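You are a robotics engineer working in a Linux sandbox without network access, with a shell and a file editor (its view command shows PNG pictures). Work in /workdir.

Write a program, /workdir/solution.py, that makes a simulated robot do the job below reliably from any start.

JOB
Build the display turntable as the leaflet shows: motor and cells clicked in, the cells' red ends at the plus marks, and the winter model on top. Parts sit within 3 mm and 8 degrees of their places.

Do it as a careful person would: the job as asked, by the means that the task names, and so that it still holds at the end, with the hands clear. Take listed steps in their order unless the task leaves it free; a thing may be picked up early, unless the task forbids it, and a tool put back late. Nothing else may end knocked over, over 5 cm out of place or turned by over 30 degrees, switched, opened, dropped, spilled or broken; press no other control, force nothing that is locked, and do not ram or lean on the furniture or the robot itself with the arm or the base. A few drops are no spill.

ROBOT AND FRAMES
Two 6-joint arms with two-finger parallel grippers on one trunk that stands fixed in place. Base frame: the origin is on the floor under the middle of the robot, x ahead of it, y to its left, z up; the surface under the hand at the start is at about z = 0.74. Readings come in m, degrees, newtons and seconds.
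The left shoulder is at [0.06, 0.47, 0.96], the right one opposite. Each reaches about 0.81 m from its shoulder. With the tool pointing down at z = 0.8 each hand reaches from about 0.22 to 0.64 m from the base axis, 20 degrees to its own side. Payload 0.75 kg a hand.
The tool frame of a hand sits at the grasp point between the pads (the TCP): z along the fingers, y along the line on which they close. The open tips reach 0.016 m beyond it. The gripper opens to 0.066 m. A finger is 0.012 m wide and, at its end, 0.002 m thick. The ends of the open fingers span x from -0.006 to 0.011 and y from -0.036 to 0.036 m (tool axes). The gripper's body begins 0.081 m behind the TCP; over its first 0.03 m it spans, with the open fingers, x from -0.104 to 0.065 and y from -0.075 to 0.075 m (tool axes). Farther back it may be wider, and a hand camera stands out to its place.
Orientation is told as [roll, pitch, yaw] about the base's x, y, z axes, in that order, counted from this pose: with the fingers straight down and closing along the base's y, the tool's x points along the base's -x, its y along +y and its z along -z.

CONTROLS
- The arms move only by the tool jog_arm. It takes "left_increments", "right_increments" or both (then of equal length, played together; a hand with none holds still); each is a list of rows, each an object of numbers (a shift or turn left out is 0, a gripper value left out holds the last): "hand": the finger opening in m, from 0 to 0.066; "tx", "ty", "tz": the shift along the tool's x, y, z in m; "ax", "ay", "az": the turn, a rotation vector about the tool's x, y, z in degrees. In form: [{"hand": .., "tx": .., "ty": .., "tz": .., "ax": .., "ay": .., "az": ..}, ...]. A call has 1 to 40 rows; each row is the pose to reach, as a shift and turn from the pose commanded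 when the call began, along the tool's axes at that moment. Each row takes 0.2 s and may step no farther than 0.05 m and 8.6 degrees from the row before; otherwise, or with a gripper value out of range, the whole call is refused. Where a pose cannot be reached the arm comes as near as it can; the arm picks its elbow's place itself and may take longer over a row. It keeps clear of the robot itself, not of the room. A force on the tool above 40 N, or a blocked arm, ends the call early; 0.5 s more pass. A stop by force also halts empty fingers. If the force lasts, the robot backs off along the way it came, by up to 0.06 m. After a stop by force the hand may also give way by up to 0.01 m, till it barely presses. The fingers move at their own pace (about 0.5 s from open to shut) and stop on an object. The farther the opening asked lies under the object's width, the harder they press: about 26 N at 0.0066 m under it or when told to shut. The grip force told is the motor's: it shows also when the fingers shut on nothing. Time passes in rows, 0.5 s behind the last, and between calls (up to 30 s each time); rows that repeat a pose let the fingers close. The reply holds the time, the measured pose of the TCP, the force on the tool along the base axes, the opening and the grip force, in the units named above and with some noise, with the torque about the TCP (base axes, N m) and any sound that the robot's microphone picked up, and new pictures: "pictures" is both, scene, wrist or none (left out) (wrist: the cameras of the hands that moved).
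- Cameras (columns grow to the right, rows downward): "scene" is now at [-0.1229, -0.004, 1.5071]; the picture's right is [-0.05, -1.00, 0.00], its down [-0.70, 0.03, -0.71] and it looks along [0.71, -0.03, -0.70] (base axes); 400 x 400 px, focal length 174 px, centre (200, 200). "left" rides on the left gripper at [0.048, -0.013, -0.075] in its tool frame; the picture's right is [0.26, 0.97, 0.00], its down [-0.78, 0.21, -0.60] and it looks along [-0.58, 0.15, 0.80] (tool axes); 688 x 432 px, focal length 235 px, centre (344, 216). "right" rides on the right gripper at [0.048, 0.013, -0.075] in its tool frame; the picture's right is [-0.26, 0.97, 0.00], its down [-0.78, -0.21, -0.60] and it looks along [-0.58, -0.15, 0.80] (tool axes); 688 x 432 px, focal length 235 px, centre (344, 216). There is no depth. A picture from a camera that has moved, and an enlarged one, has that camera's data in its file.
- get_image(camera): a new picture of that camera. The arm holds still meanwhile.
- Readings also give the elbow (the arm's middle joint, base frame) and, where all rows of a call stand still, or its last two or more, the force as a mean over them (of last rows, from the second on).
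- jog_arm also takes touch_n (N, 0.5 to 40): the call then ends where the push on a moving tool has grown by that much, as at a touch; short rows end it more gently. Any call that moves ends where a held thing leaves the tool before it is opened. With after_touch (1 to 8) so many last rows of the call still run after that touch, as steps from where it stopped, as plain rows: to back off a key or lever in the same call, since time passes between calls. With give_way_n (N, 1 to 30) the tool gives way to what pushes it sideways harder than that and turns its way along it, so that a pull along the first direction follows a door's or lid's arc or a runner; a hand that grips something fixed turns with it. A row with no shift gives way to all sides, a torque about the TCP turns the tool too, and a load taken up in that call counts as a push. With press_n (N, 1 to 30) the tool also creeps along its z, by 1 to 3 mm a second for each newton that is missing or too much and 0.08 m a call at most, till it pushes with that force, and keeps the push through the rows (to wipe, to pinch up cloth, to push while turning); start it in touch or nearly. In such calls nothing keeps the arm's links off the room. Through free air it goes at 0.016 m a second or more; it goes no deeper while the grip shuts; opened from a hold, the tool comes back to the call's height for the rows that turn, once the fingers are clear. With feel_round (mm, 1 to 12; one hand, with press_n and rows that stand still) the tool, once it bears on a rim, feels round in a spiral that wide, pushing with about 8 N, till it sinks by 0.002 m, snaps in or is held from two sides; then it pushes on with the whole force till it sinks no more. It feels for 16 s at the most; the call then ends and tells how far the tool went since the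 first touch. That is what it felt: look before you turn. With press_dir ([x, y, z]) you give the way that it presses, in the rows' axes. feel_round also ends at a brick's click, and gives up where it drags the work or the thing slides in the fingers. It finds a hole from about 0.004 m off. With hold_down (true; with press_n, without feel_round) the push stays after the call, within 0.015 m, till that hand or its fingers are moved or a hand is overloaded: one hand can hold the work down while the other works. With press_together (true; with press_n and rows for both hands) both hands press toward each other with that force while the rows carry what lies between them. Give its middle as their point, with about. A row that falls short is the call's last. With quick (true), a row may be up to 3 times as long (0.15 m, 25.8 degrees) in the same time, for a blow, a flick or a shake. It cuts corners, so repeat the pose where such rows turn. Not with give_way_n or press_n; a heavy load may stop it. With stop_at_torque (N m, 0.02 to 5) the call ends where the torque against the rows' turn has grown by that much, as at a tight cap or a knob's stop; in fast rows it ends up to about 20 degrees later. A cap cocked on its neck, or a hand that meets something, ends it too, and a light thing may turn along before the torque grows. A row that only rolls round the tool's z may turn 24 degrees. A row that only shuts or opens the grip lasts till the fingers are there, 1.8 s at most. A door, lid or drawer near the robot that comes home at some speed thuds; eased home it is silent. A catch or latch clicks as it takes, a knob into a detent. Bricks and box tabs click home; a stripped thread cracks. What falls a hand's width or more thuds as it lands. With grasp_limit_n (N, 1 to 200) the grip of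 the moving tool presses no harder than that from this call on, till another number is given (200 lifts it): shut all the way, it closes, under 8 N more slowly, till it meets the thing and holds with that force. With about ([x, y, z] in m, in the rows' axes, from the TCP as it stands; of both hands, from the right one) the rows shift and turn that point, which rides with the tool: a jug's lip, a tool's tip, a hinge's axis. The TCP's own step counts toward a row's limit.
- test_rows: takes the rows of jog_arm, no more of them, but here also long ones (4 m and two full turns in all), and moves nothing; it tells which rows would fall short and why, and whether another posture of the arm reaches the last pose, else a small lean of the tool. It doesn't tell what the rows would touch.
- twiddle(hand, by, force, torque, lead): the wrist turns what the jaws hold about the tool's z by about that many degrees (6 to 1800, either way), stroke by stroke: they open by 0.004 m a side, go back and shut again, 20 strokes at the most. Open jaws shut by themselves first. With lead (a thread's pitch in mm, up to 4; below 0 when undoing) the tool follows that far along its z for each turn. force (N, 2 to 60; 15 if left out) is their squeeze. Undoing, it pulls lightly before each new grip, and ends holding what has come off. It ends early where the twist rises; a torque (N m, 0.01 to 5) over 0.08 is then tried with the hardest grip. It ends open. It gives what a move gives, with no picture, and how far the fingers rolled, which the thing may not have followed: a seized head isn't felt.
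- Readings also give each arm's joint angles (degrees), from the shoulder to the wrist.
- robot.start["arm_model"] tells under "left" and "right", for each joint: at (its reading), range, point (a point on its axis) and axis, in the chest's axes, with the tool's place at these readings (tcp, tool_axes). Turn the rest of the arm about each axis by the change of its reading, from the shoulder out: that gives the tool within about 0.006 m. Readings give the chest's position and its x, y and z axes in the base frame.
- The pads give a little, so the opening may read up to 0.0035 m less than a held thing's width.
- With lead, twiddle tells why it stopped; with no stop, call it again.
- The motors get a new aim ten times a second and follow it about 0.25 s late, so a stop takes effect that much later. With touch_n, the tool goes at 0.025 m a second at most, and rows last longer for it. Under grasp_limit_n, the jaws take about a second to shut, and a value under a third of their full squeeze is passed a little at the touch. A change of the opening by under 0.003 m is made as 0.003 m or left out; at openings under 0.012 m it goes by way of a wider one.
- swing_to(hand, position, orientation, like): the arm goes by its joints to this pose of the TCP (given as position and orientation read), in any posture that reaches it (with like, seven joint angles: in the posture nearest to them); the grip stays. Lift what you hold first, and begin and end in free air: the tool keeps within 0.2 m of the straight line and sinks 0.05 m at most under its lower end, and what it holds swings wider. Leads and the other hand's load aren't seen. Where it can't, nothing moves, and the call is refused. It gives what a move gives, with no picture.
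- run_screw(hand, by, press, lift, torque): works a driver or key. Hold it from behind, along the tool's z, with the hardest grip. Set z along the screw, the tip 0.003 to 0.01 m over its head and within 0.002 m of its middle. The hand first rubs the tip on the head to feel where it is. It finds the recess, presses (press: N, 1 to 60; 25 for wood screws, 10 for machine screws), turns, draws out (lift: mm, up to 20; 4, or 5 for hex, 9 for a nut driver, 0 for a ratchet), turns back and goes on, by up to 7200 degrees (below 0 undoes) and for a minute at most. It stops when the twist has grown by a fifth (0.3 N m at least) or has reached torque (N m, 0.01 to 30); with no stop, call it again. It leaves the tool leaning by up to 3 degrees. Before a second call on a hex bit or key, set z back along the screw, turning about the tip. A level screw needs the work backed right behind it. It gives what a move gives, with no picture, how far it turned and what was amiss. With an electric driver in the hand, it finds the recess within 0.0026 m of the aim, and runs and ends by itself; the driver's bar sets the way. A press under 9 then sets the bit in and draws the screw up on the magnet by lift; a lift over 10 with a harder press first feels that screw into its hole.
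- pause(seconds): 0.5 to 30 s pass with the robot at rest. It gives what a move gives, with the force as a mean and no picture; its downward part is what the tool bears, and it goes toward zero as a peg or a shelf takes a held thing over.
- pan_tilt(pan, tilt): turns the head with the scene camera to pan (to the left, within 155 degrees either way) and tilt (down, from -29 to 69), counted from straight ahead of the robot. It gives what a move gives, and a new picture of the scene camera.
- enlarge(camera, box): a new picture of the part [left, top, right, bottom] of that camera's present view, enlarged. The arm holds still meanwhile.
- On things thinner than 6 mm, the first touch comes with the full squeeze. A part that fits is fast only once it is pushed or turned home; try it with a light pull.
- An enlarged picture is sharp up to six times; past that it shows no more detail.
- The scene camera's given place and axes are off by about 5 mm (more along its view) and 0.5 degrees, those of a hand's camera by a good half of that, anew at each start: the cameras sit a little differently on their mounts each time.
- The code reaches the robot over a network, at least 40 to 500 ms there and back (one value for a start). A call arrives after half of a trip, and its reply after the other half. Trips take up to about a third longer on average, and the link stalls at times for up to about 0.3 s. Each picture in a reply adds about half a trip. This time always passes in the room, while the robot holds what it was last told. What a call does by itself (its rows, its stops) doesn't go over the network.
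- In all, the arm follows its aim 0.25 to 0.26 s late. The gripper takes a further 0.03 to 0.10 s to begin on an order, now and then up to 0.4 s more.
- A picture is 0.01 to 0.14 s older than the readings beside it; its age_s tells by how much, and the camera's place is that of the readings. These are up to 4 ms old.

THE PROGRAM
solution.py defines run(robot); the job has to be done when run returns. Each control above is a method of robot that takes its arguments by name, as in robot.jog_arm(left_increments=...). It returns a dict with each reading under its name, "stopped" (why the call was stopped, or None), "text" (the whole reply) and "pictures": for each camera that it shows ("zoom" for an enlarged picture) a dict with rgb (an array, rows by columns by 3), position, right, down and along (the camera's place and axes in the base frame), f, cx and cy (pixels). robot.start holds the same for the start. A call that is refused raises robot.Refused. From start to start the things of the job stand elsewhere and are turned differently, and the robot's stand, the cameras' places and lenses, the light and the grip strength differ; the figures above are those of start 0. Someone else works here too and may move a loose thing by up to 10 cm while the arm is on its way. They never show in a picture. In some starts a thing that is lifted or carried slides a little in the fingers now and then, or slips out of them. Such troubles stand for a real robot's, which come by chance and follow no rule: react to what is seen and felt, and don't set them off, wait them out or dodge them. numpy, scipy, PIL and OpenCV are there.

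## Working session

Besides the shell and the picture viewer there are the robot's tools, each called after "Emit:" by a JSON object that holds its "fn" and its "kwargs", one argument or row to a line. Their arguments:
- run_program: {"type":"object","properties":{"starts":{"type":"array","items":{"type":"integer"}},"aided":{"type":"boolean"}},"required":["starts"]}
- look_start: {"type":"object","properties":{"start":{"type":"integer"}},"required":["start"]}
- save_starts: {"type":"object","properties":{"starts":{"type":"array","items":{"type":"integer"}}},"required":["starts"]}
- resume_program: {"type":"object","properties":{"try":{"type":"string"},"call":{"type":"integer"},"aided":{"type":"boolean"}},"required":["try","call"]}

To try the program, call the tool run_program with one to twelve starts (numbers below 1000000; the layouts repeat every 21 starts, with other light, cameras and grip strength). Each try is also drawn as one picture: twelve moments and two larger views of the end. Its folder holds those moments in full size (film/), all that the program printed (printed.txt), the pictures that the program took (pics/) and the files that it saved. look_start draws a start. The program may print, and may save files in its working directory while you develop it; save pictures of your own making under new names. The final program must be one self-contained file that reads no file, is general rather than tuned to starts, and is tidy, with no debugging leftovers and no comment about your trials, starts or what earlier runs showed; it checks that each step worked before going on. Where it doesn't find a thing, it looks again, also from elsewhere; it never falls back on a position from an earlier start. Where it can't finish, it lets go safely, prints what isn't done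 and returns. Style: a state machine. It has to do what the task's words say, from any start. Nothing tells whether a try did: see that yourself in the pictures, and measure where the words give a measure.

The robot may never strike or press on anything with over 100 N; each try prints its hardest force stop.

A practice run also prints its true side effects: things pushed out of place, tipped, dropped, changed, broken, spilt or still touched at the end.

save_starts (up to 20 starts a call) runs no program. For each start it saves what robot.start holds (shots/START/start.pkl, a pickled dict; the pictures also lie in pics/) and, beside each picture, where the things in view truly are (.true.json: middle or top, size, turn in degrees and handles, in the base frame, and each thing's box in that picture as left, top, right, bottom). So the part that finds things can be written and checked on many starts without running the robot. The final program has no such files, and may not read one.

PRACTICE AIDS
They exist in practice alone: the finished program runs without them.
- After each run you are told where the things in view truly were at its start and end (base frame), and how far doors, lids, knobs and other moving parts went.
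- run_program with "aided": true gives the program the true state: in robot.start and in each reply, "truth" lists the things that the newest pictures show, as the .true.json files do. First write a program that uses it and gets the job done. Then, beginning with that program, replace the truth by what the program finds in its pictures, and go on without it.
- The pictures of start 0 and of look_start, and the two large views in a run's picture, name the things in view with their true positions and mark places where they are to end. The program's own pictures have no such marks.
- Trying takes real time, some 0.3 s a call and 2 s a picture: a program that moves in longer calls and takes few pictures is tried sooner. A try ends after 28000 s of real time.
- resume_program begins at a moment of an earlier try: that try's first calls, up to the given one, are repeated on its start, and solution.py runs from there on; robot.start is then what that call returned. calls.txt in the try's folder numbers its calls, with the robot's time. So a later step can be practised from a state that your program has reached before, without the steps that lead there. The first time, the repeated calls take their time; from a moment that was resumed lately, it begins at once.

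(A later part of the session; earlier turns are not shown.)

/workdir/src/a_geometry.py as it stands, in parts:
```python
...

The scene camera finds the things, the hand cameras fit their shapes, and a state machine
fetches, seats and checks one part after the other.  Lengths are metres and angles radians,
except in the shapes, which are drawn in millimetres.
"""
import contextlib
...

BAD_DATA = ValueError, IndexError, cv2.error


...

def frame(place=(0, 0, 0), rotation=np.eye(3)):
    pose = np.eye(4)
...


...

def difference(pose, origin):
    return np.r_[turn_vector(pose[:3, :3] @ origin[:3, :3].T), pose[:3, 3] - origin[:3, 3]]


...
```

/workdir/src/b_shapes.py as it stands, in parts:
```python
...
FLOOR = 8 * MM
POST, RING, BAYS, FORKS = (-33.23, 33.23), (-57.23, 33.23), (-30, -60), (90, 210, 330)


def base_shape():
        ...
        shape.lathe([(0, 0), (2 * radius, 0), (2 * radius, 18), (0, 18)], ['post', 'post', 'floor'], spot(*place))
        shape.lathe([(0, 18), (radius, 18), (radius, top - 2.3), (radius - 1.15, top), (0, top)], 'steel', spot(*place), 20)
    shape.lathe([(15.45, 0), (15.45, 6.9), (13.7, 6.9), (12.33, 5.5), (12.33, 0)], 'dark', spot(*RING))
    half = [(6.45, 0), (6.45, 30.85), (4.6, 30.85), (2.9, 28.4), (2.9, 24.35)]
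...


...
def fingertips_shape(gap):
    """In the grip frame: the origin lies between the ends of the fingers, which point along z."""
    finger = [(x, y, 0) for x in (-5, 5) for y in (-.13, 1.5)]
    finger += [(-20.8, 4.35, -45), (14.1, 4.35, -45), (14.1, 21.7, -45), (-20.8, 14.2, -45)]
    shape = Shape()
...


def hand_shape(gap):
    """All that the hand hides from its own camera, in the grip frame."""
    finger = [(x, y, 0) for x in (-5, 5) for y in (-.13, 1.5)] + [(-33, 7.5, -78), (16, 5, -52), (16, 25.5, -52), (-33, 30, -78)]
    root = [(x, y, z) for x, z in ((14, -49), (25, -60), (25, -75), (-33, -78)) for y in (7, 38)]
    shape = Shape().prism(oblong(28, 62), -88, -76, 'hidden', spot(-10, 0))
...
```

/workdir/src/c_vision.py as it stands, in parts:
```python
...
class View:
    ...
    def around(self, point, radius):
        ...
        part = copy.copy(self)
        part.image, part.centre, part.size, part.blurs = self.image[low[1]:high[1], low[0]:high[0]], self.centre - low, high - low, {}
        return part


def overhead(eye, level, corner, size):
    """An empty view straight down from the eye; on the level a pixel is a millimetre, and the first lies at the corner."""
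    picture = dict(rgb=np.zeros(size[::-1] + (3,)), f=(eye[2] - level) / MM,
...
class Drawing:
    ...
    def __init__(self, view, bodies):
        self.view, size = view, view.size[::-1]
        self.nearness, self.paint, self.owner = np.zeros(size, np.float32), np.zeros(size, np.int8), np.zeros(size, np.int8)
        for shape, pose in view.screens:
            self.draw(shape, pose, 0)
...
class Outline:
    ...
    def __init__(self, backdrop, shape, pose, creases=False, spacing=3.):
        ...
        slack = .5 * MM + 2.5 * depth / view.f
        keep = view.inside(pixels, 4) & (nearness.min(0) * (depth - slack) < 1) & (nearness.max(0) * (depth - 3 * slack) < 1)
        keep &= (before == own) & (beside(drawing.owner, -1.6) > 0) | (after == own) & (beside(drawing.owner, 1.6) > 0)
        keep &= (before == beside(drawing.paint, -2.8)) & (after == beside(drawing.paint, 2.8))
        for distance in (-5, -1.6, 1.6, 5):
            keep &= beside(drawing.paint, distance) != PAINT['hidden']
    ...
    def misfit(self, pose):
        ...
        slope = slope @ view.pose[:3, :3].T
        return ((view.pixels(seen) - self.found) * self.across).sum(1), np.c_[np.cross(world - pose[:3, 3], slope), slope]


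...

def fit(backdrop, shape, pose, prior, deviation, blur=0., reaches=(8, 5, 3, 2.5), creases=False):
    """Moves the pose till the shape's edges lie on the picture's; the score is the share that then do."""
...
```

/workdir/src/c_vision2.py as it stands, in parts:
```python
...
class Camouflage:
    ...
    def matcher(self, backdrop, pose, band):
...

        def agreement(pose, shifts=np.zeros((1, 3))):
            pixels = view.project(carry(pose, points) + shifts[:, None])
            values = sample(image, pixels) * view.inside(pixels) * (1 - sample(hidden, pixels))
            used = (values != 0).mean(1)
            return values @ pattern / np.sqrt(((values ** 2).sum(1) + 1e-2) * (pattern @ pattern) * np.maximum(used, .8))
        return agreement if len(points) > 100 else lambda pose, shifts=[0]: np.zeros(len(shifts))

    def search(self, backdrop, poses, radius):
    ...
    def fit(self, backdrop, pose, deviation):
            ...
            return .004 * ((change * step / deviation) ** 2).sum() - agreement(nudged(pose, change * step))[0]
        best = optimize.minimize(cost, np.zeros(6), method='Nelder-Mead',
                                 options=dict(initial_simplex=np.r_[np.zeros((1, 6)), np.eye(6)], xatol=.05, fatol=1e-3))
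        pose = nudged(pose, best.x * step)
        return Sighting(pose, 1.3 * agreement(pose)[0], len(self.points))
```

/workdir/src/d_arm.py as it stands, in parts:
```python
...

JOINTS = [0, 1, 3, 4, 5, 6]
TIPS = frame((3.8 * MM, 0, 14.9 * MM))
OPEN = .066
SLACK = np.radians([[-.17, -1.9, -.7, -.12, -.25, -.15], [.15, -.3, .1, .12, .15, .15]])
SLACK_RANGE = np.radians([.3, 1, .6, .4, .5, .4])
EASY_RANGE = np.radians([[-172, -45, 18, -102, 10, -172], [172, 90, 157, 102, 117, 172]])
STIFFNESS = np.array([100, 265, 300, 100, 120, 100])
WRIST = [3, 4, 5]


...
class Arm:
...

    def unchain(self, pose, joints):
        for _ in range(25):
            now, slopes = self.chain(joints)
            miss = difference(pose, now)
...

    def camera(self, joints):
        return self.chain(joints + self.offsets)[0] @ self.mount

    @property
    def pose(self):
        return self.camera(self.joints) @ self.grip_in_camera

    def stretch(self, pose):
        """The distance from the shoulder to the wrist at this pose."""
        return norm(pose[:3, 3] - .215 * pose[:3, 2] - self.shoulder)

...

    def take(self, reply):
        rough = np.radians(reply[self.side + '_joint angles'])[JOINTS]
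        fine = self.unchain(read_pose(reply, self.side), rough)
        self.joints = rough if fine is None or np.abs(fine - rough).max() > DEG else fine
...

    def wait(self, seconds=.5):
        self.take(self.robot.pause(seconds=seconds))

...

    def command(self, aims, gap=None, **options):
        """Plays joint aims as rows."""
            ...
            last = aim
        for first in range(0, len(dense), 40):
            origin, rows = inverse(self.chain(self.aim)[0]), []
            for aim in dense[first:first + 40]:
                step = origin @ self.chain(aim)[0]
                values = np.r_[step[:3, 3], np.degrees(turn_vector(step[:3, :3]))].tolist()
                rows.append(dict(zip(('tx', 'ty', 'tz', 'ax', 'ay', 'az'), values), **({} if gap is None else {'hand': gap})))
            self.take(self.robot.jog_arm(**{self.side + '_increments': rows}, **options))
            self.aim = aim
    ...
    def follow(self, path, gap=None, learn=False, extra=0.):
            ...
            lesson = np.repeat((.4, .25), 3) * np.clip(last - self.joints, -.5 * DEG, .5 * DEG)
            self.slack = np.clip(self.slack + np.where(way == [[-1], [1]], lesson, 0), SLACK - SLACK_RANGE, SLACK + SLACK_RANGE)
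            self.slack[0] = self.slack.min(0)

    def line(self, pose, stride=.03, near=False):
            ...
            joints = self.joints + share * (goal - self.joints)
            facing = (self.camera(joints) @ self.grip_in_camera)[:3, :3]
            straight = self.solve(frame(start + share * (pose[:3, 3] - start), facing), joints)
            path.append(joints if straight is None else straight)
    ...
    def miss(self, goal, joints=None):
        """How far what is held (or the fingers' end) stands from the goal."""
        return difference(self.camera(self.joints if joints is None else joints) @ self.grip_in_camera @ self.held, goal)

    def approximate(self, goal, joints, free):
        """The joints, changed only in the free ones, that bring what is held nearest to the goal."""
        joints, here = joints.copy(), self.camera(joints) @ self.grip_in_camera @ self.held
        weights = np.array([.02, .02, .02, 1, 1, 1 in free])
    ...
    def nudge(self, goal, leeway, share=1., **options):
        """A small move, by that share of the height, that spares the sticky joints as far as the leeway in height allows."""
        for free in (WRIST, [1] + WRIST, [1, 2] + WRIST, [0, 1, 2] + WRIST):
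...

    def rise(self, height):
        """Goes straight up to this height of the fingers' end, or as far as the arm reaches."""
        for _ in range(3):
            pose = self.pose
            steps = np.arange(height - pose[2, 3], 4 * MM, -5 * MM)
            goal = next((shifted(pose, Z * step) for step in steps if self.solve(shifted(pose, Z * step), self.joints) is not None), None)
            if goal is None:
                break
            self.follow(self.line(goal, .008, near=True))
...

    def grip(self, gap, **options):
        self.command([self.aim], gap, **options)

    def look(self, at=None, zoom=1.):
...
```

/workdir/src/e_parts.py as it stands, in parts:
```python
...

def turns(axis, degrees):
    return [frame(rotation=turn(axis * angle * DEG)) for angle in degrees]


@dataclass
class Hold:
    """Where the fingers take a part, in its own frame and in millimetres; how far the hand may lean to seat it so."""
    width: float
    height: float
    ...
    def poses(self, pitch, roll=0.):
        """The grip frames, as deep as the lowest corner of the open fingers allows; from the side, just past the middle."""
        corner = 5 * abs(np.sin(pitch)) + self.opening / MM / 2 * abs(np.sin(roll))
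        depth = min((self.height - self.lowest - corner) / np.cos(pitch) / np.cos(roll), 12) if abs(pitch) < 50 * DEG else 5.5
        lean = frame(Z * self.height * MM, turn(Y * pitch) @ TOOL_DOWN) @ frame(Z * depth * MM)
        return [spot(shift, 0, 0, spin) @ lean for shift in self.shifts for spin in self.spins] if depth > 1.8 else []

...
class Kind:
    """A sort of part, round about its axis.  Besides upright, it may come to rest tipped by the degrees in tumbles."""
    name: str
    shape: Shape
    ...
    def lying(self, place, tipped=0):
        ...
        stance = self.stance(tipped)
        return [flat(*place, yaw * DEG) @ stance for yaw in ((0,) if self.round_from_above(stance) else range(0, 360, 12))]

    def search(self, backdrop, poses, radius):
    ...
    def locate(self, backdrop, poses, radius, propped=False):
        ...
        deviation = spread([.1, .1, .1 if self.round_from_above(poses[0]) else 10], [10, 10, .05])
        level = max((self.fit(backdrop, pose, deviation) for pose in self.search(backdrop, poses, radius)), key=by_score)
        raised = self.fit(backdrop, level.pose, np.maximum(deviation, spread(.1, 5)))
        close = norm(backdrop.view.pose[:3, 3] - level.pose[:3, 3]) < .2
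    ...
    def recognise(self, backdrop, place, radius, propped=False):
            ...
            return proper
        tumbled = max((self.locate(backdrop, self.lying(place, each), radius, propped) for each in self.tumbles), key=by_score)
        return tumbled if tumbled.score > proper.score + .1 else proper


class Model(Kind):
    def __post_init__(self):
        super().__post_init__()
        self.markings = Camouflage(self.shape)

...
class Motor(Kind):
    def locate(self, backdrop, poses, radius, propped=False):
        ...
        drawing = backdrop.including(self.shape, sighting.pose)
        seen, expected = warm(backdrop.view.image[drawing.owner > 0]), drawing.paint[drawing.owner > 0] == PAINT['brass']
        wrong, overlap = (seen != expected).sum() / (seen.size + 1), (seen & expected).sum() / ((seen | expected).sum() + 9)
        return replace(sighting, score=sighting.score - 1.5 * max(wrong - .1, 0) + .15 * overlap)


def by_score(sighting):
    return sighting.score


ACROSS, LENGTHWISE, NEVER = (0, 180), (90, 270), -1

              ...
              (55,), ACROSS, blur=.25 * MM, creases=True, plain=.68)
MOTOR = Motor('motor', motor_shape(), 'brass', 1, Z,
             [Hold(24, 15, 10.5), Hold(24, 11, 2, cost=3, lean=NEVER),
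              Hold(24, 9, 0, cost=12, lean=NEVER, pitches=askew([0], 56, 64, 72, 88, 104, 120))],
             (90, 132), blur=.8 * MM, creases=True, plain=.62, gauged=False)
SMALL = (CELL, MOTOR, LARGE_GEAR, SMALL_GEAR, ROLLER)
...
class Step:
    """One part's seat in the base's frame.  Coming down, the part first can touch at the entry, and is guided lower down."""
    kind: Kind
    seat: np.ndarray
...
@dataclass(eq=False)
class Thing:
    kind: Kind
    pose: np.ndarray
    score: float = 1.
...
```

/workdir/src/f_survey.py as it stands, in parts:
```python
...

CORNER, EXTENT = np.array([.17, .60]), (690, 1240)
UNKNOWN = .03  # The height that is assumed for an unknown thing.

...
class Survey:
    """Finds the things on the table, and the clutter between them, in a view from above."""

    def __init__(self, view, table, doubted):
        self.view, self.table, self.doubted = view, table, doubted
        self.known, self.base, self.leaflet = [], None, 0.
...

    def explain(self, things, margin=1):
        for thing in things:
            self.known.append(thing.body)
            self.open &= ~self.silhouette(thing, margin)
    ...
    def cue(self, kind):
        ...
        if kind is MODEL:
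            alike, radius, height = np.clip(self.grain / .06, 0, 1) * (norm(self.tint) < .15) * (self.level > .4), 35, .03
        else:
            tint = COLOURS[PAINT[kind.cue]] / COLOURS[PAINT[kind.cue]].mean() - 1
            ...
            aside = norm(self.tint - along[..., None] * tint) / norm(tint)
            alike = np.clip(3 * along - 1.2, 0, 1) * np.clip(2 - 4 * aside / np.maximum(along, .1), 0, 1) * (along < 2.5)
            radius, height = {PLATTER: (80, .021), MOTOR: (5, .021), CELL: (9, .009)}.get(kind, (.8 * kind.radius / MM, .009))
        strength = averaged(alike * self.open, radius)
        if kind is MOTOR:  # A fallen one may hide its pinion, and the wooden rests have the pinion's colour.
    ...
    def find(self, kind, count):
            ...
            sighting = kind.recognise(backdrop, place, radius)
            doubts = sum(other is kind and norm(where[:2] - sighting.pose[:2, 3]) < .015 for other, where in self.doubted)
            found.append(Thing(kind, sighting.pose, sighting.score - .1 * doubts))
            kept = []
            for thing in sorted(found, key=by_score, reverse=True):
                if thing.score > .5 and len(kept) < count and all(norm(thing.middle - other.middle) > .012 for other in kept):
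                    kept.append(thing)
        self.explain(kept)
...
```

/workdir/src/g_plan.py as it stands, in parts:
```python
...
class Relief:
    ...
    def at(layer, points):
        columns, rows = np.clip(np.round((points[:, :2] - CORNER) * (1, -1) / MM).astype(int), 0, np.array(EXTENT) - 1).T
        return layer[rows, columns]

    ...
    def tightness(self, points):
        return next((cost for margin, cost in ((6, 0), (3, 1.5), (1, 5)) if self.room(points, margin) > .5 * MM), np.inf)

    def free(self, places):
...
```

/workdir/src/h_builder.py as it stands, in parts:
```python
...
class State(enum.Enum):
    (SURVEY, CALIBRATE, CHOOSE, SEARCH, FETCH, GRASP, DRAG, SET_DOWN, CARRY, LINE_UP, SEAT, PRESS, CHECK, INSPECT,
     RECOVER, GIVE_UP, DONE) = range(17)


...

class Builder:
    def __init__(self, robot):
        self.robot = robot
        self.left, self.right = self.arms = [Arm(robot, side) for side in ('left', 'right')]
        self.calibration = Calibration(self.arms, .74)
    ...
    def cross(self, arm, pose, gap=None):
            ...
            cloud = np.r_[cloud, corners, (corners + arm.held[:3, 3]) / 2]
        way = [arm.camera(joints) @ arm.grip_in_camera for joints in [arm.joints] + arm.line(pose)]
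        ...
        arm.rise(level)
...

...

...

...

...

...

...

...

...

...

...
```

```bash
cd /workdir; cat /tmp/sub.py; cat > /tmp/tidy1.py <<'E'
exec(open('/tmp/sub.py').read())
A,B,C,C2,D,E,F,G,H=['src/'+n+'.py' for n in 'a_geometry b_shapes c_vision c_vision2 d_arm e_parts f_survey g_plan h_builder'.split()]
sub(A,'''The scene camera finds the things, the hand cameras fit their shapes, and a state machine
fetches, seats and checks one part after the other.  Lengths are metres and angles radians,
except in the shapes, which are drawn in millimetres.
''','''The scene camera finds the things, the hand cameras fit their shapes, and a state machine (Builder,
at the end of the file) fetches, seats and checks one part after the other.  Poses are 4 x 4 matrices;
lengths are metres and angles radians, except in the shapes and holds, which are in millimetres and degrees.
''')
sub(A,'''BAD_DATA = ValueError, IndexError, cv2.error
''','''BAD_DATA = ValueError, IndexError, cv2.error  # What an empty or senseless picture may cause.
''')
sub(A,'''def frame(place''','''def turns(axis, degrees):
    return [frame(rotation=turn(axis * angle * DEG)) for angle in degrees]


def frame(place''')
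sub(E,'''def turns(axis, degrees):
    return [frame(rotation=turn(axis * angle * DEG)) for angle in degrees]


''','')
sub(A,'''def difference(pose, origin):
''','''def difference(pose, origin):
    """The change that nudges the origin to the pose."""
''')
sub(B,'''        shape.lathe([(0, 18), (radius, 18), (radius, top - 2.3), (radius - 1.15, top), (0, top)], 'steel', spot(*place), 20)
''','''        pin = [(0, 18), (radius, 18), (radius, top - 2.3), (radius - 1.15, top), (0, top)]
        shape.lathe(pin, 'steel', spot(*place), 20)
''')
sub(B,'''    finger = [(x, y, 0) for x in (-5, 5) for y in (-.13, 1.5)] + [(-33, 7.5, -78), (16, 5, -52), (16, 25.5, -52), (-33, 30, -78)]
''','''    finger = FINGER_END + [(-33, 7.5, -78), (16, 5, -52), (16, 25.5, -52), (-33, 30, -78)]
''')
sub(B,'''    finger = [(x, y, 0) for x in (-5, 5) for y in (-.13, 1.5)]
    finger += [(-20.8''','''    finger = FINGER_END + [(-20.8''')
sub(B,'''POST, RING, BAYS, FORKS = (-33.23, 33.23), (-57.23, 33.23), (-30, -60), (90, 210, 330)
''','''POST, RING = (-33.23, 33.23), (-57.23, 33.23)  # Where the small gear and the motor go.
BAYS, FORKS = (-30, -60), (90, 210, 330)  # The y of each cell and the direction of each roller.
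FINGER_END = [(x, y, 0) for x in (-5, 5) for y in (-.13, 1.5)]
''')
sub(C,'''        part.image, part.centre, part.size, part.blurs = self.image[low[1]:high[1], low[0]:high[0]], self.centre - low, high - low, {}
''','''        part.image, part.blurs = self.image[low[1]:high[1], low[0]:high[0]], {}
        part.centre, part.size = self.centre - low, high - low
''')
sub(C,'''"""An empty view straight down from the eye; on the level a pixel is a millimetre, and the first lies at the corner."""''','''"""An empty view straight down from the eye; on the level its pixels are millimetres from the corner."""''')
sub(C,'''        self.nearness, self.paint, self.owner = np.zeros(size, np.float32), np.zeros(size, np.int8), np.zeros(size, np.int8)
''','''        self.nearness, self.paint, self.owner = (np.zeros(size, kind) for kind in (np.float32, np.int8, np.int8))
''')
sub(C,'''        keep = view.inside(pixels, 4) & (nearness.min(0) * (depth - slack) < 1) & (nearness.max(0) * (depth - 3 * slack) < 1)
        keep &= (before == own) & (beside(drawing.owner, -1.6) > 0) | (after == own) & (beside(drawing.owner, 1.6) > 0)
''','''        keep = view.inside(pixels, 4)
        keep &= (nearness.min(0) * (depth - slack) < 1) & (nearness.max(0) * (depth - 3 * slack) < 1)
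        keep &= (before == own) & (beside(drawing.owner, -1.6) > 0) | (after == own) & (beside(drawing.owner, 1.6) > 0)
''')
sub(C,'''        return ((view.pixels(seen) - self.found) * self.across).sum(1), np.c_[np.cross(world - pose[:3, 3], slope), slope]
''','''        distances = ((view.pixels(seen) - self.found) * self.across).sum(1)
        return distances, np.c_[np.cross(world - pose[:3, 3], slope), slope]
''')
sub(C2,'''            return values @ pattern / np.sqrt(((values ** 2).sum(1) + 1e-2) * (pattern @ pattern) * np.maximum(used, .8))
        return agreement if len(points) > 100 else lambda pose, shifts=[0]: np.zeros(len(shifts))
''','''            power = ((values ** 2).sum(1) + 1e-2) * (pattern @ pattern) * np.maximum(used, .8)
            return values @ pattern / np.sqrt(power)
''')
sub(C2,'''        def agreement(pose, shifts=np.zeros((1, 3))):
''','''        def agreement(pose, shifts=np.zeros((1, 3))):
            if len(points) <= 100:
                return np.zeros(len(shifts))
''')
sub(C2,'''            return values @ pattern / np.sqrt(power)
''','''            return values @ pattern / np.sqrt(power)

        return agreement
''')
sub(C2,'''        best = optimize.minimize(cost, np.zeros(6), method='Nelder-Mead',
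                                 options=dict(initial_simplex=np.r_[np.zeros((1, 6)), np.eye(6)], xatol=.05, fatol=1e-3))
''','''
        options = dict(initial_simplex=np.r_[np.zeros((1, 6)), np.eye(6)], xatol=.05, fatol=1e-3)
        best = optimize.minimize(cost, np.zeros(6), method='Nelder-Mead', options=options)
''')
sub(D,'''JOINTS = [0, 1, 3, 4, 5, 6]
TIPS = frame((3.8 * MM, 0, 14.9 * MM))
OPEN = .066
SLACK = ''','''JOINTS = [0, 1, 3, 4, 5, 6]  # Those of the seven readings that change.
WRIST = [3, 4, 5]
TIPS = frame((3.8 * MM, 0, 14.9 * MM))  # The grip frame, at the fingers' end, in the tool's.
OPEN = .066
# How far each joint's aim lies from its reading as it turns down or up; this is learnt on, within a range.
SLACK = ''')
sub(D,'''STIFFNESS = np.array([100, 265, 300, 100, 120, 100])
WRIST = [3, 4, 5]
''','''STIFFNESS = np.array([100, 265, 300, 100, 120, 100])  # N m a radian
''')
sub(D,'''                rows.append(dict(zip(('tx', 'ty', 'tz', 'ax', 'ay', 'az'), values), **({} if gap is None else {'hand': gap})))
''','''                rows.append(dict(zip(('tx', 'ty', 'tz', 'ax', 'ay', 'az'), values), **hand))
''')
sub(D,'''        for first in range(0, len(dense), 40):
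            origin, rows = inverse(self.chain(self.aim)[0]), []
            for aim in dense[first:first + 40]:
''','''        hand = {} if gap is None else {'hand': gap}
        for begin in range(0, len(dense), 40):
            origin, rows = inverse(self.chain(self.aim)[0]), []
            for aim in dense[begin:begin + 40]:
''')
sub(D,'''            self.slack = np.clip(self.slack + np.where(way == [[-1], [1]], lesson, 0), SLACK - SLACK_RANGE, SLACK + SLACK_RANGE)
''','''            slack = self.slack + np.where(way == [[-1], [1]], lesson, 0)
            self.slack = np.clip(slack, SLACK - SLACK_RANGE, SLACK + SLACK_RANGE)
''')
sub(D,'''    def camera(self, joints):
        return self.chain(joints + self.offsets)[0] @ self.mount

    @property
    def pose(self):
        return self.camera(self.joints) @ self.grip_in_camera
''','''    def camera(self, joints):
        return self.chain(joints + self.offsets)[0] @ self.mount

    def pose_at(self, joints):
        return self.camera(joints) @ self.grip_in_camera

    @property
    def pose(self):
        return self.pose_at(self.joints)
''')
sub(D,'''            facing = (self.camera(joints) @ self.grip_in_camera)[:3, :3]
''','''            facing = self.pose_at(joints)[:3, :3]
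''')
sub(D,'''difference(self.camera(self.joints if joints is None else joints) @ self.grip_in_camera @ self.held, goal)''','''difference(self.pose_at(self.joints if joints is None else joints) @ self.held, goal)''')
sub(D,'''joints.copy(), self.camera(joints) @ self.grip_in_camera @ self.held''','''joints.copy(), self.pose_at(joints) @ self.held''')
sub(H,'''[arm.camera(joints) @ arm.grip_in_camera for joints in''','''[arm.pose_at(joints) for joints in''')
sub(D,'''"""A small move, by that share of the height, that spares the sticky joints as far as the leeway in height allows."""''','''"""A small move, by that share of the height, that spares the sticky joints within the leeway in height."""''')
sub(D,'''            steps = np.arange(height - pose[2, 3], 4 * MM, -5 * MM)
            goal = next((shifted(pose, Z * step) for step in steps if self.solve(shifted(pose, Z * step), self.joints) is not None), None)
            if goal is None:
''','''            goal = self.over(self.pose, height, self.joints)
            if goal is None:
''')
sub(D,'''        for _ in range(3):
            pose = self.pose
            goal =''','''        for _ in range(3):
            goal =''')
sub(D,'''    def rise(self, height):
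''','''    def over(self, pose, height, near=None):
        """The pose raised to this height or as far as the arm reaches; None if that is next to nothing."""
        poses = (shifted(pose, Z * step) for step in np.arange(height - pose[2, 3], 4 * MM, -5 * MM))
        return next((each for each in poses if self.solve(each, near) is not None), None)

    def rise(self, height):
''')
sub(H,'''        above = next((shifted(pose, Z * step) for step in np.arange(level - pose[2, 3], 4 * MM, -5 * MM)
                      if arm.solve(shifted(pose, Z * step)) is not None), None)
''','''        above = arm.over(pose, level)
''')
sub(D,'''    def unchain(self, pose, joints):
''','''    def unchain(self, pose, joints):
        """The joints near these that put the tool at the pose, or None."""
''')
sub(D,'''    def take(self, reply):
''','''    def take(self, reply):
        """Takes in the readings of a reply."""
''')
sub(D,'''    def grip(self, gap, **options):
        self.command([self.aim], gap, **options)
''','''    def grip(self, gap):
        self.command([self.aim], gap)
''')
sub(D,'''    def command(self, aims, gap=None, **options):''','''    def command(self, aims, gap=None):''')
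sub(D,'''rows}, **options))''','''rows}))''')
sub(D,'''    def wait(self, seconds=.5):
        self.take(self.robot.pause(seconds=seconds))''','''    def wait(self):
        self.take(self.robot.pause(seconds=.5))''')
sub(E,'''    """Where the fingers take a part, in its own frame and in millimetres; how far the hand may lean to seat it so."""
''','''    """Where the fingers take a part, in its own frame, and how far the hand may lean to seat it so.

    They close on the width at the height and come down to the lowest point at most.  The hand may be
    spun about the part's z, shifted along its x, and pitched about the line on which the fingers close."""
''')
sub(E,'''"""The grip frames, as deep as the lowest corner of the open fingers allows; from the side, just past the middle."""''','''"""The grip frames, as deep as the open fingers' lowest corner allows; from the side, just past the middle."""''')
sub(E,'''        depth = min((self.height - self.lowest - corner) / np.cos(pitch) / np.cos(roll), 12) if abs(pitch) < 50 * DEG else 5.5
''','''        depth = min((self.height - self.lowest - corner) / np.cos(pitch) / np.cos(roll), 12)
        depth = depth if abs(pitch) < 50 * DEG else 5.5
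''')
sub(E,'''    """A sort of part, round about its axis.  Besides upright, it may come to rest tipped by the degrees in tumbles."""
''','''    """A sort of part.

    It is round about its axis, looks the same when turned by its flips, and may come to rest tipped by its
    tumbles.  The cue is the paint that gives it away.  It is plainly seen from the score plain on; creases
    tells whether edges within one paint show on it, and gauged whether its size in a picture is reliable."""
''')
sub(E,'''        return [flat(*place, yaw * DEG) @ stance for yaw in ((0,) if self.round_from_above(stance) else range(0, 360, 12))]
''','''        yaws = (0,) if self.round_from_above(stance) else range(0, 360, 12)
        return [flat(*place, yaw * DEG) @ stance for yaw in yaws]
''')
sub(E,'''        level = max((self.fit(backdrop, pose, deviation) for pose in self.search(backdrop, poses, radius)), key=by_score)
''','''        level = best_of(self.fit(backdrop, pose, deviation) for pose in self.search(backdrop, poses, radius))
''')
sub(E,'''        tumbled = max((self.locate(backdrop, self.lying(place, each), radius, propped) for each in self.tumbles), key=by_score)
''','''        tumbled = best_of(self.locate(backdrop, self.lying(place, each), radius, propped) for each in self.tumbles)
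''')
sub(E,'''def by_score(sighting):
    return sighting.score


''','')
sub(C,'''def fit(backdrop, shape, pose, prior''','''def best_of(sightings):
    return max(sightings, key=lambda sighting: sighting.score)


def fit(backdrop, shape, pose, prior''')
sub(F,'''sorted(found, key=by_score, reverse=True)''','''sorted(found, key=lambda thing: -thing.score)''')
sub(H,'''            best = max(best, moved, turned, key=by_score)''','''            best = best_of([best, moved, turned])''')
sub(H,'''max((fit(backdrop, shape, start, expected, spread(.1, 4)) for start in starts), key=by_score)''','''best_of(fit(backdrop, shape, start, expected, spread(.1, 4)) for start in starts)''')
sub(E,'''        seen, expected = warm(backdrop.view.image[drawing.owner > 0]), drawing.paint[drawing.owner > 0] == PAINT['brass']
        wrong, overlap = (seen != expected).sum() / (seen.size + 1), (seen & expected).sum() / ((seen | expected).sum() + 9)
''','''        own = drawing.owner > 0
        seen, expected = warm(backdrop.view.image[own]), drawing.paint[own] == PAINT['brass']
        wrong = (seen != expected).sum() / (seen.size + 1)
        overlap = (seen & expected).sum() / ((seen | expected).sum() + 9)
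''')
sub(E,'''class Model(Kind):
''','''class Model(Kind):
    """Is found by its markings instead of its edges."""

''')
sub(E,'''MOTOR = Motor('motor', motor_shape(), 'brass', 1, Z,
             [Hold(24, 15, 10.5), Hold(24, 11, 2, cost=3, lean=NEVER),
              Hold(24, 9, 0, cost=12, lean=NEVER, pitches=askew([0], 56, 64, 72, 88, 104, 120))],
             (90, 132), blur''','''MOTOR = Motor('motor', motor_shape(), 'brass', 1, Z,
              [Hold(24, 15, 10.5), Hold(24, 11, 2, cost=3, lean=NEVER),
               Hold(24, 9, 0, cost=12, lean=NEVER, pitches=askew([0], 56, 64, 72, 88, 104, 120))],
              (90, 132), blur''')
sub(E,'''    """One part's seat in the base's frame.  Coming down, the part first can touch at the entry, and is guided lower down."""
''','''    """One part's seat in the base's frame; the heights over it at which the part first can touch and is guided."""
''')
sub(E,'''class Thing:
''','''class Thing:
    """A part, or the base, at its pose."""
''')
sub(F,'''CORNER, EXTENT = np.array([.17, .60]), (690, 1240)
''','''CORNER, EXTENT = np.array([.17, .60]), (690, 1240)  # The near left corner of the map, and its size in millimetres.
''')
sub(F,'''            alike, radius, height = np.clip(self.grain / .06, 0, 1) * (norm(self.tint) < .15) * (self.level > .4), 35, .03
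''','''            alike = np.clip(self.grain / .06, 0, 1) * (norm(self.tint) < .15) * (self.level > .4)
''')
sub(F,'''            alike = np.clip(3 * along - 1.2, 0, 1) * np.clip(2 - 4 * aside / np.maximum(along, .1), 0, 1) * (along < 2.5)
            radius, height = {PLATTER: (80, .021), MOTOR: (5, .021), CELL: (9, .009)}.get(kind, (.8 * kind.radius / MM, .009))
''','''            pure = np.clip(2 - 4 * aside / np.maximum(along, .1), 0, 1)
            alike = np.clip(3 * along - 1.2, 0, 1) * pure * (along < 2.5)
        patches = {MODEL: (35, .03), PLATTER: (80, .021), MOTOR: (5, .021), CELL: (9, .009)}
        radius, height = patches.get(kind, (.8 * kind.radius / MM, .009))
''')
sub(F,'''            doubts = sum(other is kind and norm(where[:2] - sighting.pose[:2, 3]) < .015 for other, where in self.doubted)
''','''            doubts = sum(other.kind is kind and apart(other.pose, sighting.pose) < .015 for other in self.doubted)
''')
sub(H,'''self.doubted.append((kind, thing.pose[:3, 3]))''','''self.doubted.append(Thing(kind, thing.pose))''')
sub(F,'''                if thing.score > .5 and len(kept) < count and all(norm(thing.middle - other.middle) > .012 for other in kept):
''','''                distinct = all(norm(thing.middle - other.middle) > .012 for other in kept)
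                if thing.score > .5 and distinct and len(kept) < count:
''')
sub(F,'''    """Finds the things on the table, and the clutter between them, in a view from above."""
''','''    """Finds the things on the table, and the clutter between them, in a view from above.

    The doubted things are earlier finds that the hands did not confirm."""
''')
sub(F,'''    def explain(self, things, margin=1):
''','''    def explain(self, things, margin=1):
        """Takes what these things cover out of the search."""
''')
sub(G,'''        columns, rows = np.clip(np.round((points[:, :2] - CORNER) * (1, -1) / MM).astype(int), 0, np.array(EXTENT) - 1).T
''','''        pixels = np.round((points[:, :2] - CORNER) * (1, -1) / MM).astype(int)
        columns, rows = np.clip(pixels, 0, np.array(EXTENT) - 1).T
''')
sub(G,'''        return next((cost for margin, cost in ((6, 0), (3, 1.5), (1, 5)) if self.room(points, margin) > .5 * MM), np.inf)
''','''        """A cost for how near the points come to anything."""
        costs = {6: 0, 3: 1.5, 1: 5}
        return next((cost for margin, cost in costs.items() if self.room(points, margin) > .5 * MM), np.inf)
''')
sub(H,'''    (SURVEY, CALIBRATE, CHOOSE, SEARCH, FETCH, GRASP, DRAG, SET_DOWN, CARRY, LINE_UP, SEAT, PRESS, CHECK, INSPECT,
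     RECOVER, GIVE_UP, DONE) = range(17)
''','''    """Each state is the Builder's method of that name, which gives the next; a Trouble leads to RECOVER."""
    SURVEY = enum.auto()     # -> CALIBRATE, CHOOSE
    CALIBRATE = enum.auto()  # -> CHOOSE, SURVEY
    CHOOSE = enum.auto()     # -> FETCH, SEARCH, INSPECT, DONE
    SEARCH = enum.auto()     # -> CHOOSE
    FETCH = enum.auto()      # -> GRASP, PRESS, CHOOSE
    GRASP = enum.auto()      # -> CARRY, SET_DOWN, DRAG, GRASP, FETCH
    DRAG = enum.auto()       # -> CHOOSE
    SET_DOWN = enum.auto()   # -> CHOOSE
    CARRY = enum.auto()      # -> LINE_UP
    LINE_UP = enum.auto()    # -> SEAT, LINE_UP, CARRY
    SEAT = enum.auto()       # -> PRESS, LINE_UP
    PRESS = enum.auto()      # -> CHECK
    CHECK = enum.auto()      # -> CHOOSE
    INSPECT = enum.auto()    # -> CHOOSE
    RECOVER = enum.auto()    # -> SURVEY, SET_DOWN, CHECK
    GIVE_UP = enum.auto()    # -> DONE
    DONE = enum.auto()
''')
sub(H,'''class Builder:
    def __init__''','''class Builder:
    """The state machine, and what it knows of the things."""

    def __init__''')
sub(H,'''        """Takes the hand to each outlook on the target that it reaches: a turn, a distance short of it and a height."""''','''        """Takes the hand to each outlook on the target that it reaches: a turn, a distance short of it, a height."""''')
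sub(H,'''            facing = turn(Z * (heading(outward) + (np.clip(swing, -50, 50) if back > .09 else swing) * DEG)) @ TOOL_DOWN
''','''            swing = np.clip(swing, -50, 50) if back > .09 else swing
            facing = turn(Z * (heading(outward) + swing * DEG)) @ TOOL_DOWN
''')
sub(H,'''                if arm.stretch(pose) < .585 and arm.solve(pose) is not None and relief.room(carry(pose, cloud), 18) > .015:
''','''                reached = arm.stretch(pose) < .585 and arm.solve(pose) is not None
                if reached and relief.room(carry(pose, cloud), 18) > .015:
''')
sub(H,'''        """Fits the base, or the platter on it, in the hand's view and feeds the calibration; gives the base as this hand sees it.

''','''        """The base as this hand sees it, or the platter on it; the sight also feeds the calibration.

''')
sub(H,'''        for _ in self.tour(arm, self.base[:3, 3], ((0, .06, .11), (80, .03, .1), (-80, .03, .1), (160, 0, .11), (0, .14, .09))):
''','''        outlooks = (0, .06, .11), (80, .03, .1), (-80, .03, .1), (160, 0, .11), (0, .14, .09)
        for _ in self.tour(arm, self.base[:3, 3], outlooks):
''')
sub(H,'''            starts = [search(backdrop, shape, [shifted(expected, view.pose[:3, 2] * depth * MM)], .012, level=False).pose
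                      for depth in range(-12, 13, 4)]
            sighting = best_of(fit(backdrop, shape, start, expected, spread(.1, 4)) for start in starts)
''','''            guesses = [shifted(expected, view.pose[:3, 2] * depth * MM) for depth in range(-12, 13, 4)]
            guesses = [search(backdrop, shape, [guess], .012, level=False).pose for guess in guesses]
            sighting = best_of(fit(backdrop, shape, guess, expected, spread(.1, 4)) for guess in guesses)
''')
sub(H,'''"""The pose of a thing that is expected within the radius of where it was seen: flat on the ground, if that fits."""''','''"""The pose of a thing within the radius of where it was seen: flat on the ground, if that fits."""''')
sub(H,'''        return np.maximum(*(norm((places - arm.shoulder)[..., :2]) - reach for arm, reach in zip(self.arms, (.505, .575))))
''','''        left, right = (norm((places - arm.shoulder)[..., :2]) for arm in self.arms)
        return np.maximum(left - .505, right - .575)
''')
sub(H,'''        passable = (passage > min(BASE.radius + .01, relief.free(start[None])[0] - .002)) & (relief.free(places) > BASE.radius + .008)
        in_way = [off_way(thing.middle, start, places) < min(BASE.radius + thing.kind.radius + .014, norm((thing.middle - start)[:2]) - MM)
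                  for thing in small]
        cost = np.maximum(self.awkwardness(places), 0) + .012 * np.sum(in_way, 0) + .1 * np.maximum(BASE.radius + .03 - relief.free(places), 0)
''','''        room = relief.free(places) - BASE.radius
        passable = (passage > min(BASE.radius + .01, relief.free(start[None])[0] - .002)) & (room > .008)
        berths = [min(BASE.radius + thing.kind.radius + .014, norm((thing.middle - start)[:2]) - MM) for thing in small]
        in_way = [off_way(thing.middle, start, places) < berth for thing, berth in zip(small, berths)]
        cost = np.maximum(self.awkwardness(places), 0) + .012 * np.sum(in_way, 0) + .1 * np.maximum(.03 - room, 0)
''')
sub(H,'''        own, other = (norm((places - each.shoulder)[:, :2]) for each in (arm, self.left if thing.kind in SMALL else self.right))
''','''        seater = self.left if thing.kind in SMALL else self.right
        own, other = (norm((places - each.shoulder)[:, :2]) for each in (arm, seater))
''')
sub(H,'''"""Takes a thing to a free spot.  A fallen motor is turned till it can drop on its foot, else laid on its side."""''','''"""Takes a thing to a free spot.  A fallen motor is turned to settle on its foot, else laid on its side."""''')
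sub(H,'''        return [self.base @ seat for seat in job.step.seats] if job.step else spot_poses(job.thing, job.spot, job.tipped)
''','''        if job.step:
            return [self.base @ seat for seat in job.step.seats]
        return spot_poses(job.thing, job.spot, job.tipped)
''')
sub(H,'''"""Both hands look at the base from all sides.  If it is far from where the survey had it, it may have been moved."""''','''"""Both hands look at the base from all sides.  If the survey had it elsewhere, that is repeated."""''')
sub(H,'''        targets = [self.base[:3, 3], *grid((.32, .55), (.4, .13), self.table), *grid((.32, .55), (-.13, -.4), self.table)]
''','''        targets = [self.base[:3, 3], *grid((.32, .55), (.4, .13), self.table)]
        targets += list(grid((.32, .55), (-.13, -.4), self.table))
''')
sub(H,'''    def survey(self):
''','''    def survey(self):
        """Finds all things with the scene camera, the arms out of the way."""
''')
sub(H,'''    def choose(self):
''','''    def choose(self):
        """Picks the next job: the leaflet's next step, or what has to be moved for it."""
''')
sub(H,'''    def grasp(self):
''','''    def grasp(self):
        """Looks once more from just over the thing, takes it, and checks the opening."""
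''')
sub(H,'''    def set_down(self):
''','''    def set_down(self):
        """Puts the part on its spot on the table."""
''')
sub(H,'''    def seat(self):
''','''    def seat(self):
        """Lowers the part into its seat; if it bears too early, lifts it for another try."""
''')
sub(H,'''    def give_up(self):
''','''    def give_up(self):
        """Tells what is left to do, and lets go."""
''')
E
python3 /tmp/tidy1.py; grep -n '.\{121,\}' src/*.py | cut -c1-200; grep -n "by_score" src/*.py dev/*.py | cut -c1-100; grep -n "doubted" dev/*.py | cut -c1-120
```

```text
def sub(f,a,b):
    f='/workdir/'+f; s=open(f).read(); assert s.count(a)==1,(f,s.count(a),a); open(f,'w').write(s.replace(a,b))
```

```bash
cd /workdir; cat > dev/final.py <<'E'
import glob
text='\n\n\n'.join(open(f).read().strip('\n') for f in sorted(glob.glob('/workdir/src/*.py')))+'\n'
open('/workdir/solution.py','w').write(text)
E
python3 dev/final.py; python3 -c "
import ast;s=open('solution.py').read();ast.parse(s);print(len(s.splitlines()))
import solution
"; grep -n -A3 -B3 "^# -----" solution.py | head -80; cat dev/mk.sh; sh dev/mk.sh; python3 -c "import solution"
```

```text
2211
27-BAD_DATA = ValueError, IndexError, cv2.error  # What an empty or senseless picture may cause.
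28-
29-
30:# ---------------------------------------------------------------- geometry
31-
32-def turn(vector):
33-    return cv2.Rodrigues(np.array(vector, float))[0]
--
105-    return np.r_[np.broadcast_to(degrees, 3) * DEG, np.broadcast_to(millimetres, 3) * MM]
106-
107-
108:# ---------------------------------------------------------------- shapes
109-
110-PAINTS = dict(table=(165, 165, 165), dark=(30, 30, 30), floor=(125, 125, 125), post=(85, 85, 85),
111-              steel=(120, 120, 120), bed=(55, 55, 55), finger=(25, 25, 25), red=(160, 45, 35),
--
265-    return shape.done()
266-
267-
268:# ---------------------------------------------------------------- pictures
269-
270-def camera_pose(picture):
271-    left, _, right = np.linalg.svd(np.array([picture['right'], picture['down'], picture['along']], float).T)
--
629-        return Sighting(pose, 1.3 * agreement(pose)[0], len(self.points))
630-
631-
632:# ---------------------------------------------------------------- arms
633-
634-JOINTS = [0, 1, 3, 4, 5, 6]  # Those of the seven readings that change.
635-WRIST = [3, 4, 5]
--
968-        return expected
969-
970-
971:# ---------------------------------------------------------------- parts
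972-
973-PITCHES = -44, *range(-48, 49, 8), 44
974-
--
1207-        return carry(self.pose, self.kind.middle)
1208-
1209-
1210:# ---------------------------------------------------------------- the table
1211-
1212-CORNER, EXTENT = np.array([.17, .60]), (690, 1240)  # The near left corner of the map, and its size in millimetres.
1213-UNKNOWN = .03  # The height that is assumed for an unknown thing.
--
1393-        return np.maximum(self.leaflet, odd * np.where(wooden, .011 * sample(odd, tops), UNKNOWN)).astype(np.float32)
1394-
1395-
1396:# ---------------------------------------------------------------- planning
1397-
1398-def finger_cloud(gap):
1399-    """Points on the outside of the fingers in the grip frame."""
--
1499-    return best
1500-
1501-
1502:# ---------------------------------------------------------------- the state machine
1503-
1504-class State(enum.Enum):
1505-    """Each state is the Builder's method of that name, which gives the next; a Trouble leads to RECOVER."""
cd /workdir; cat src/*.py dev/dbg.py dev/wrap.py "$@" > solution.py; python3 -c "exec(open('/workdir/solution.py').read())"
```

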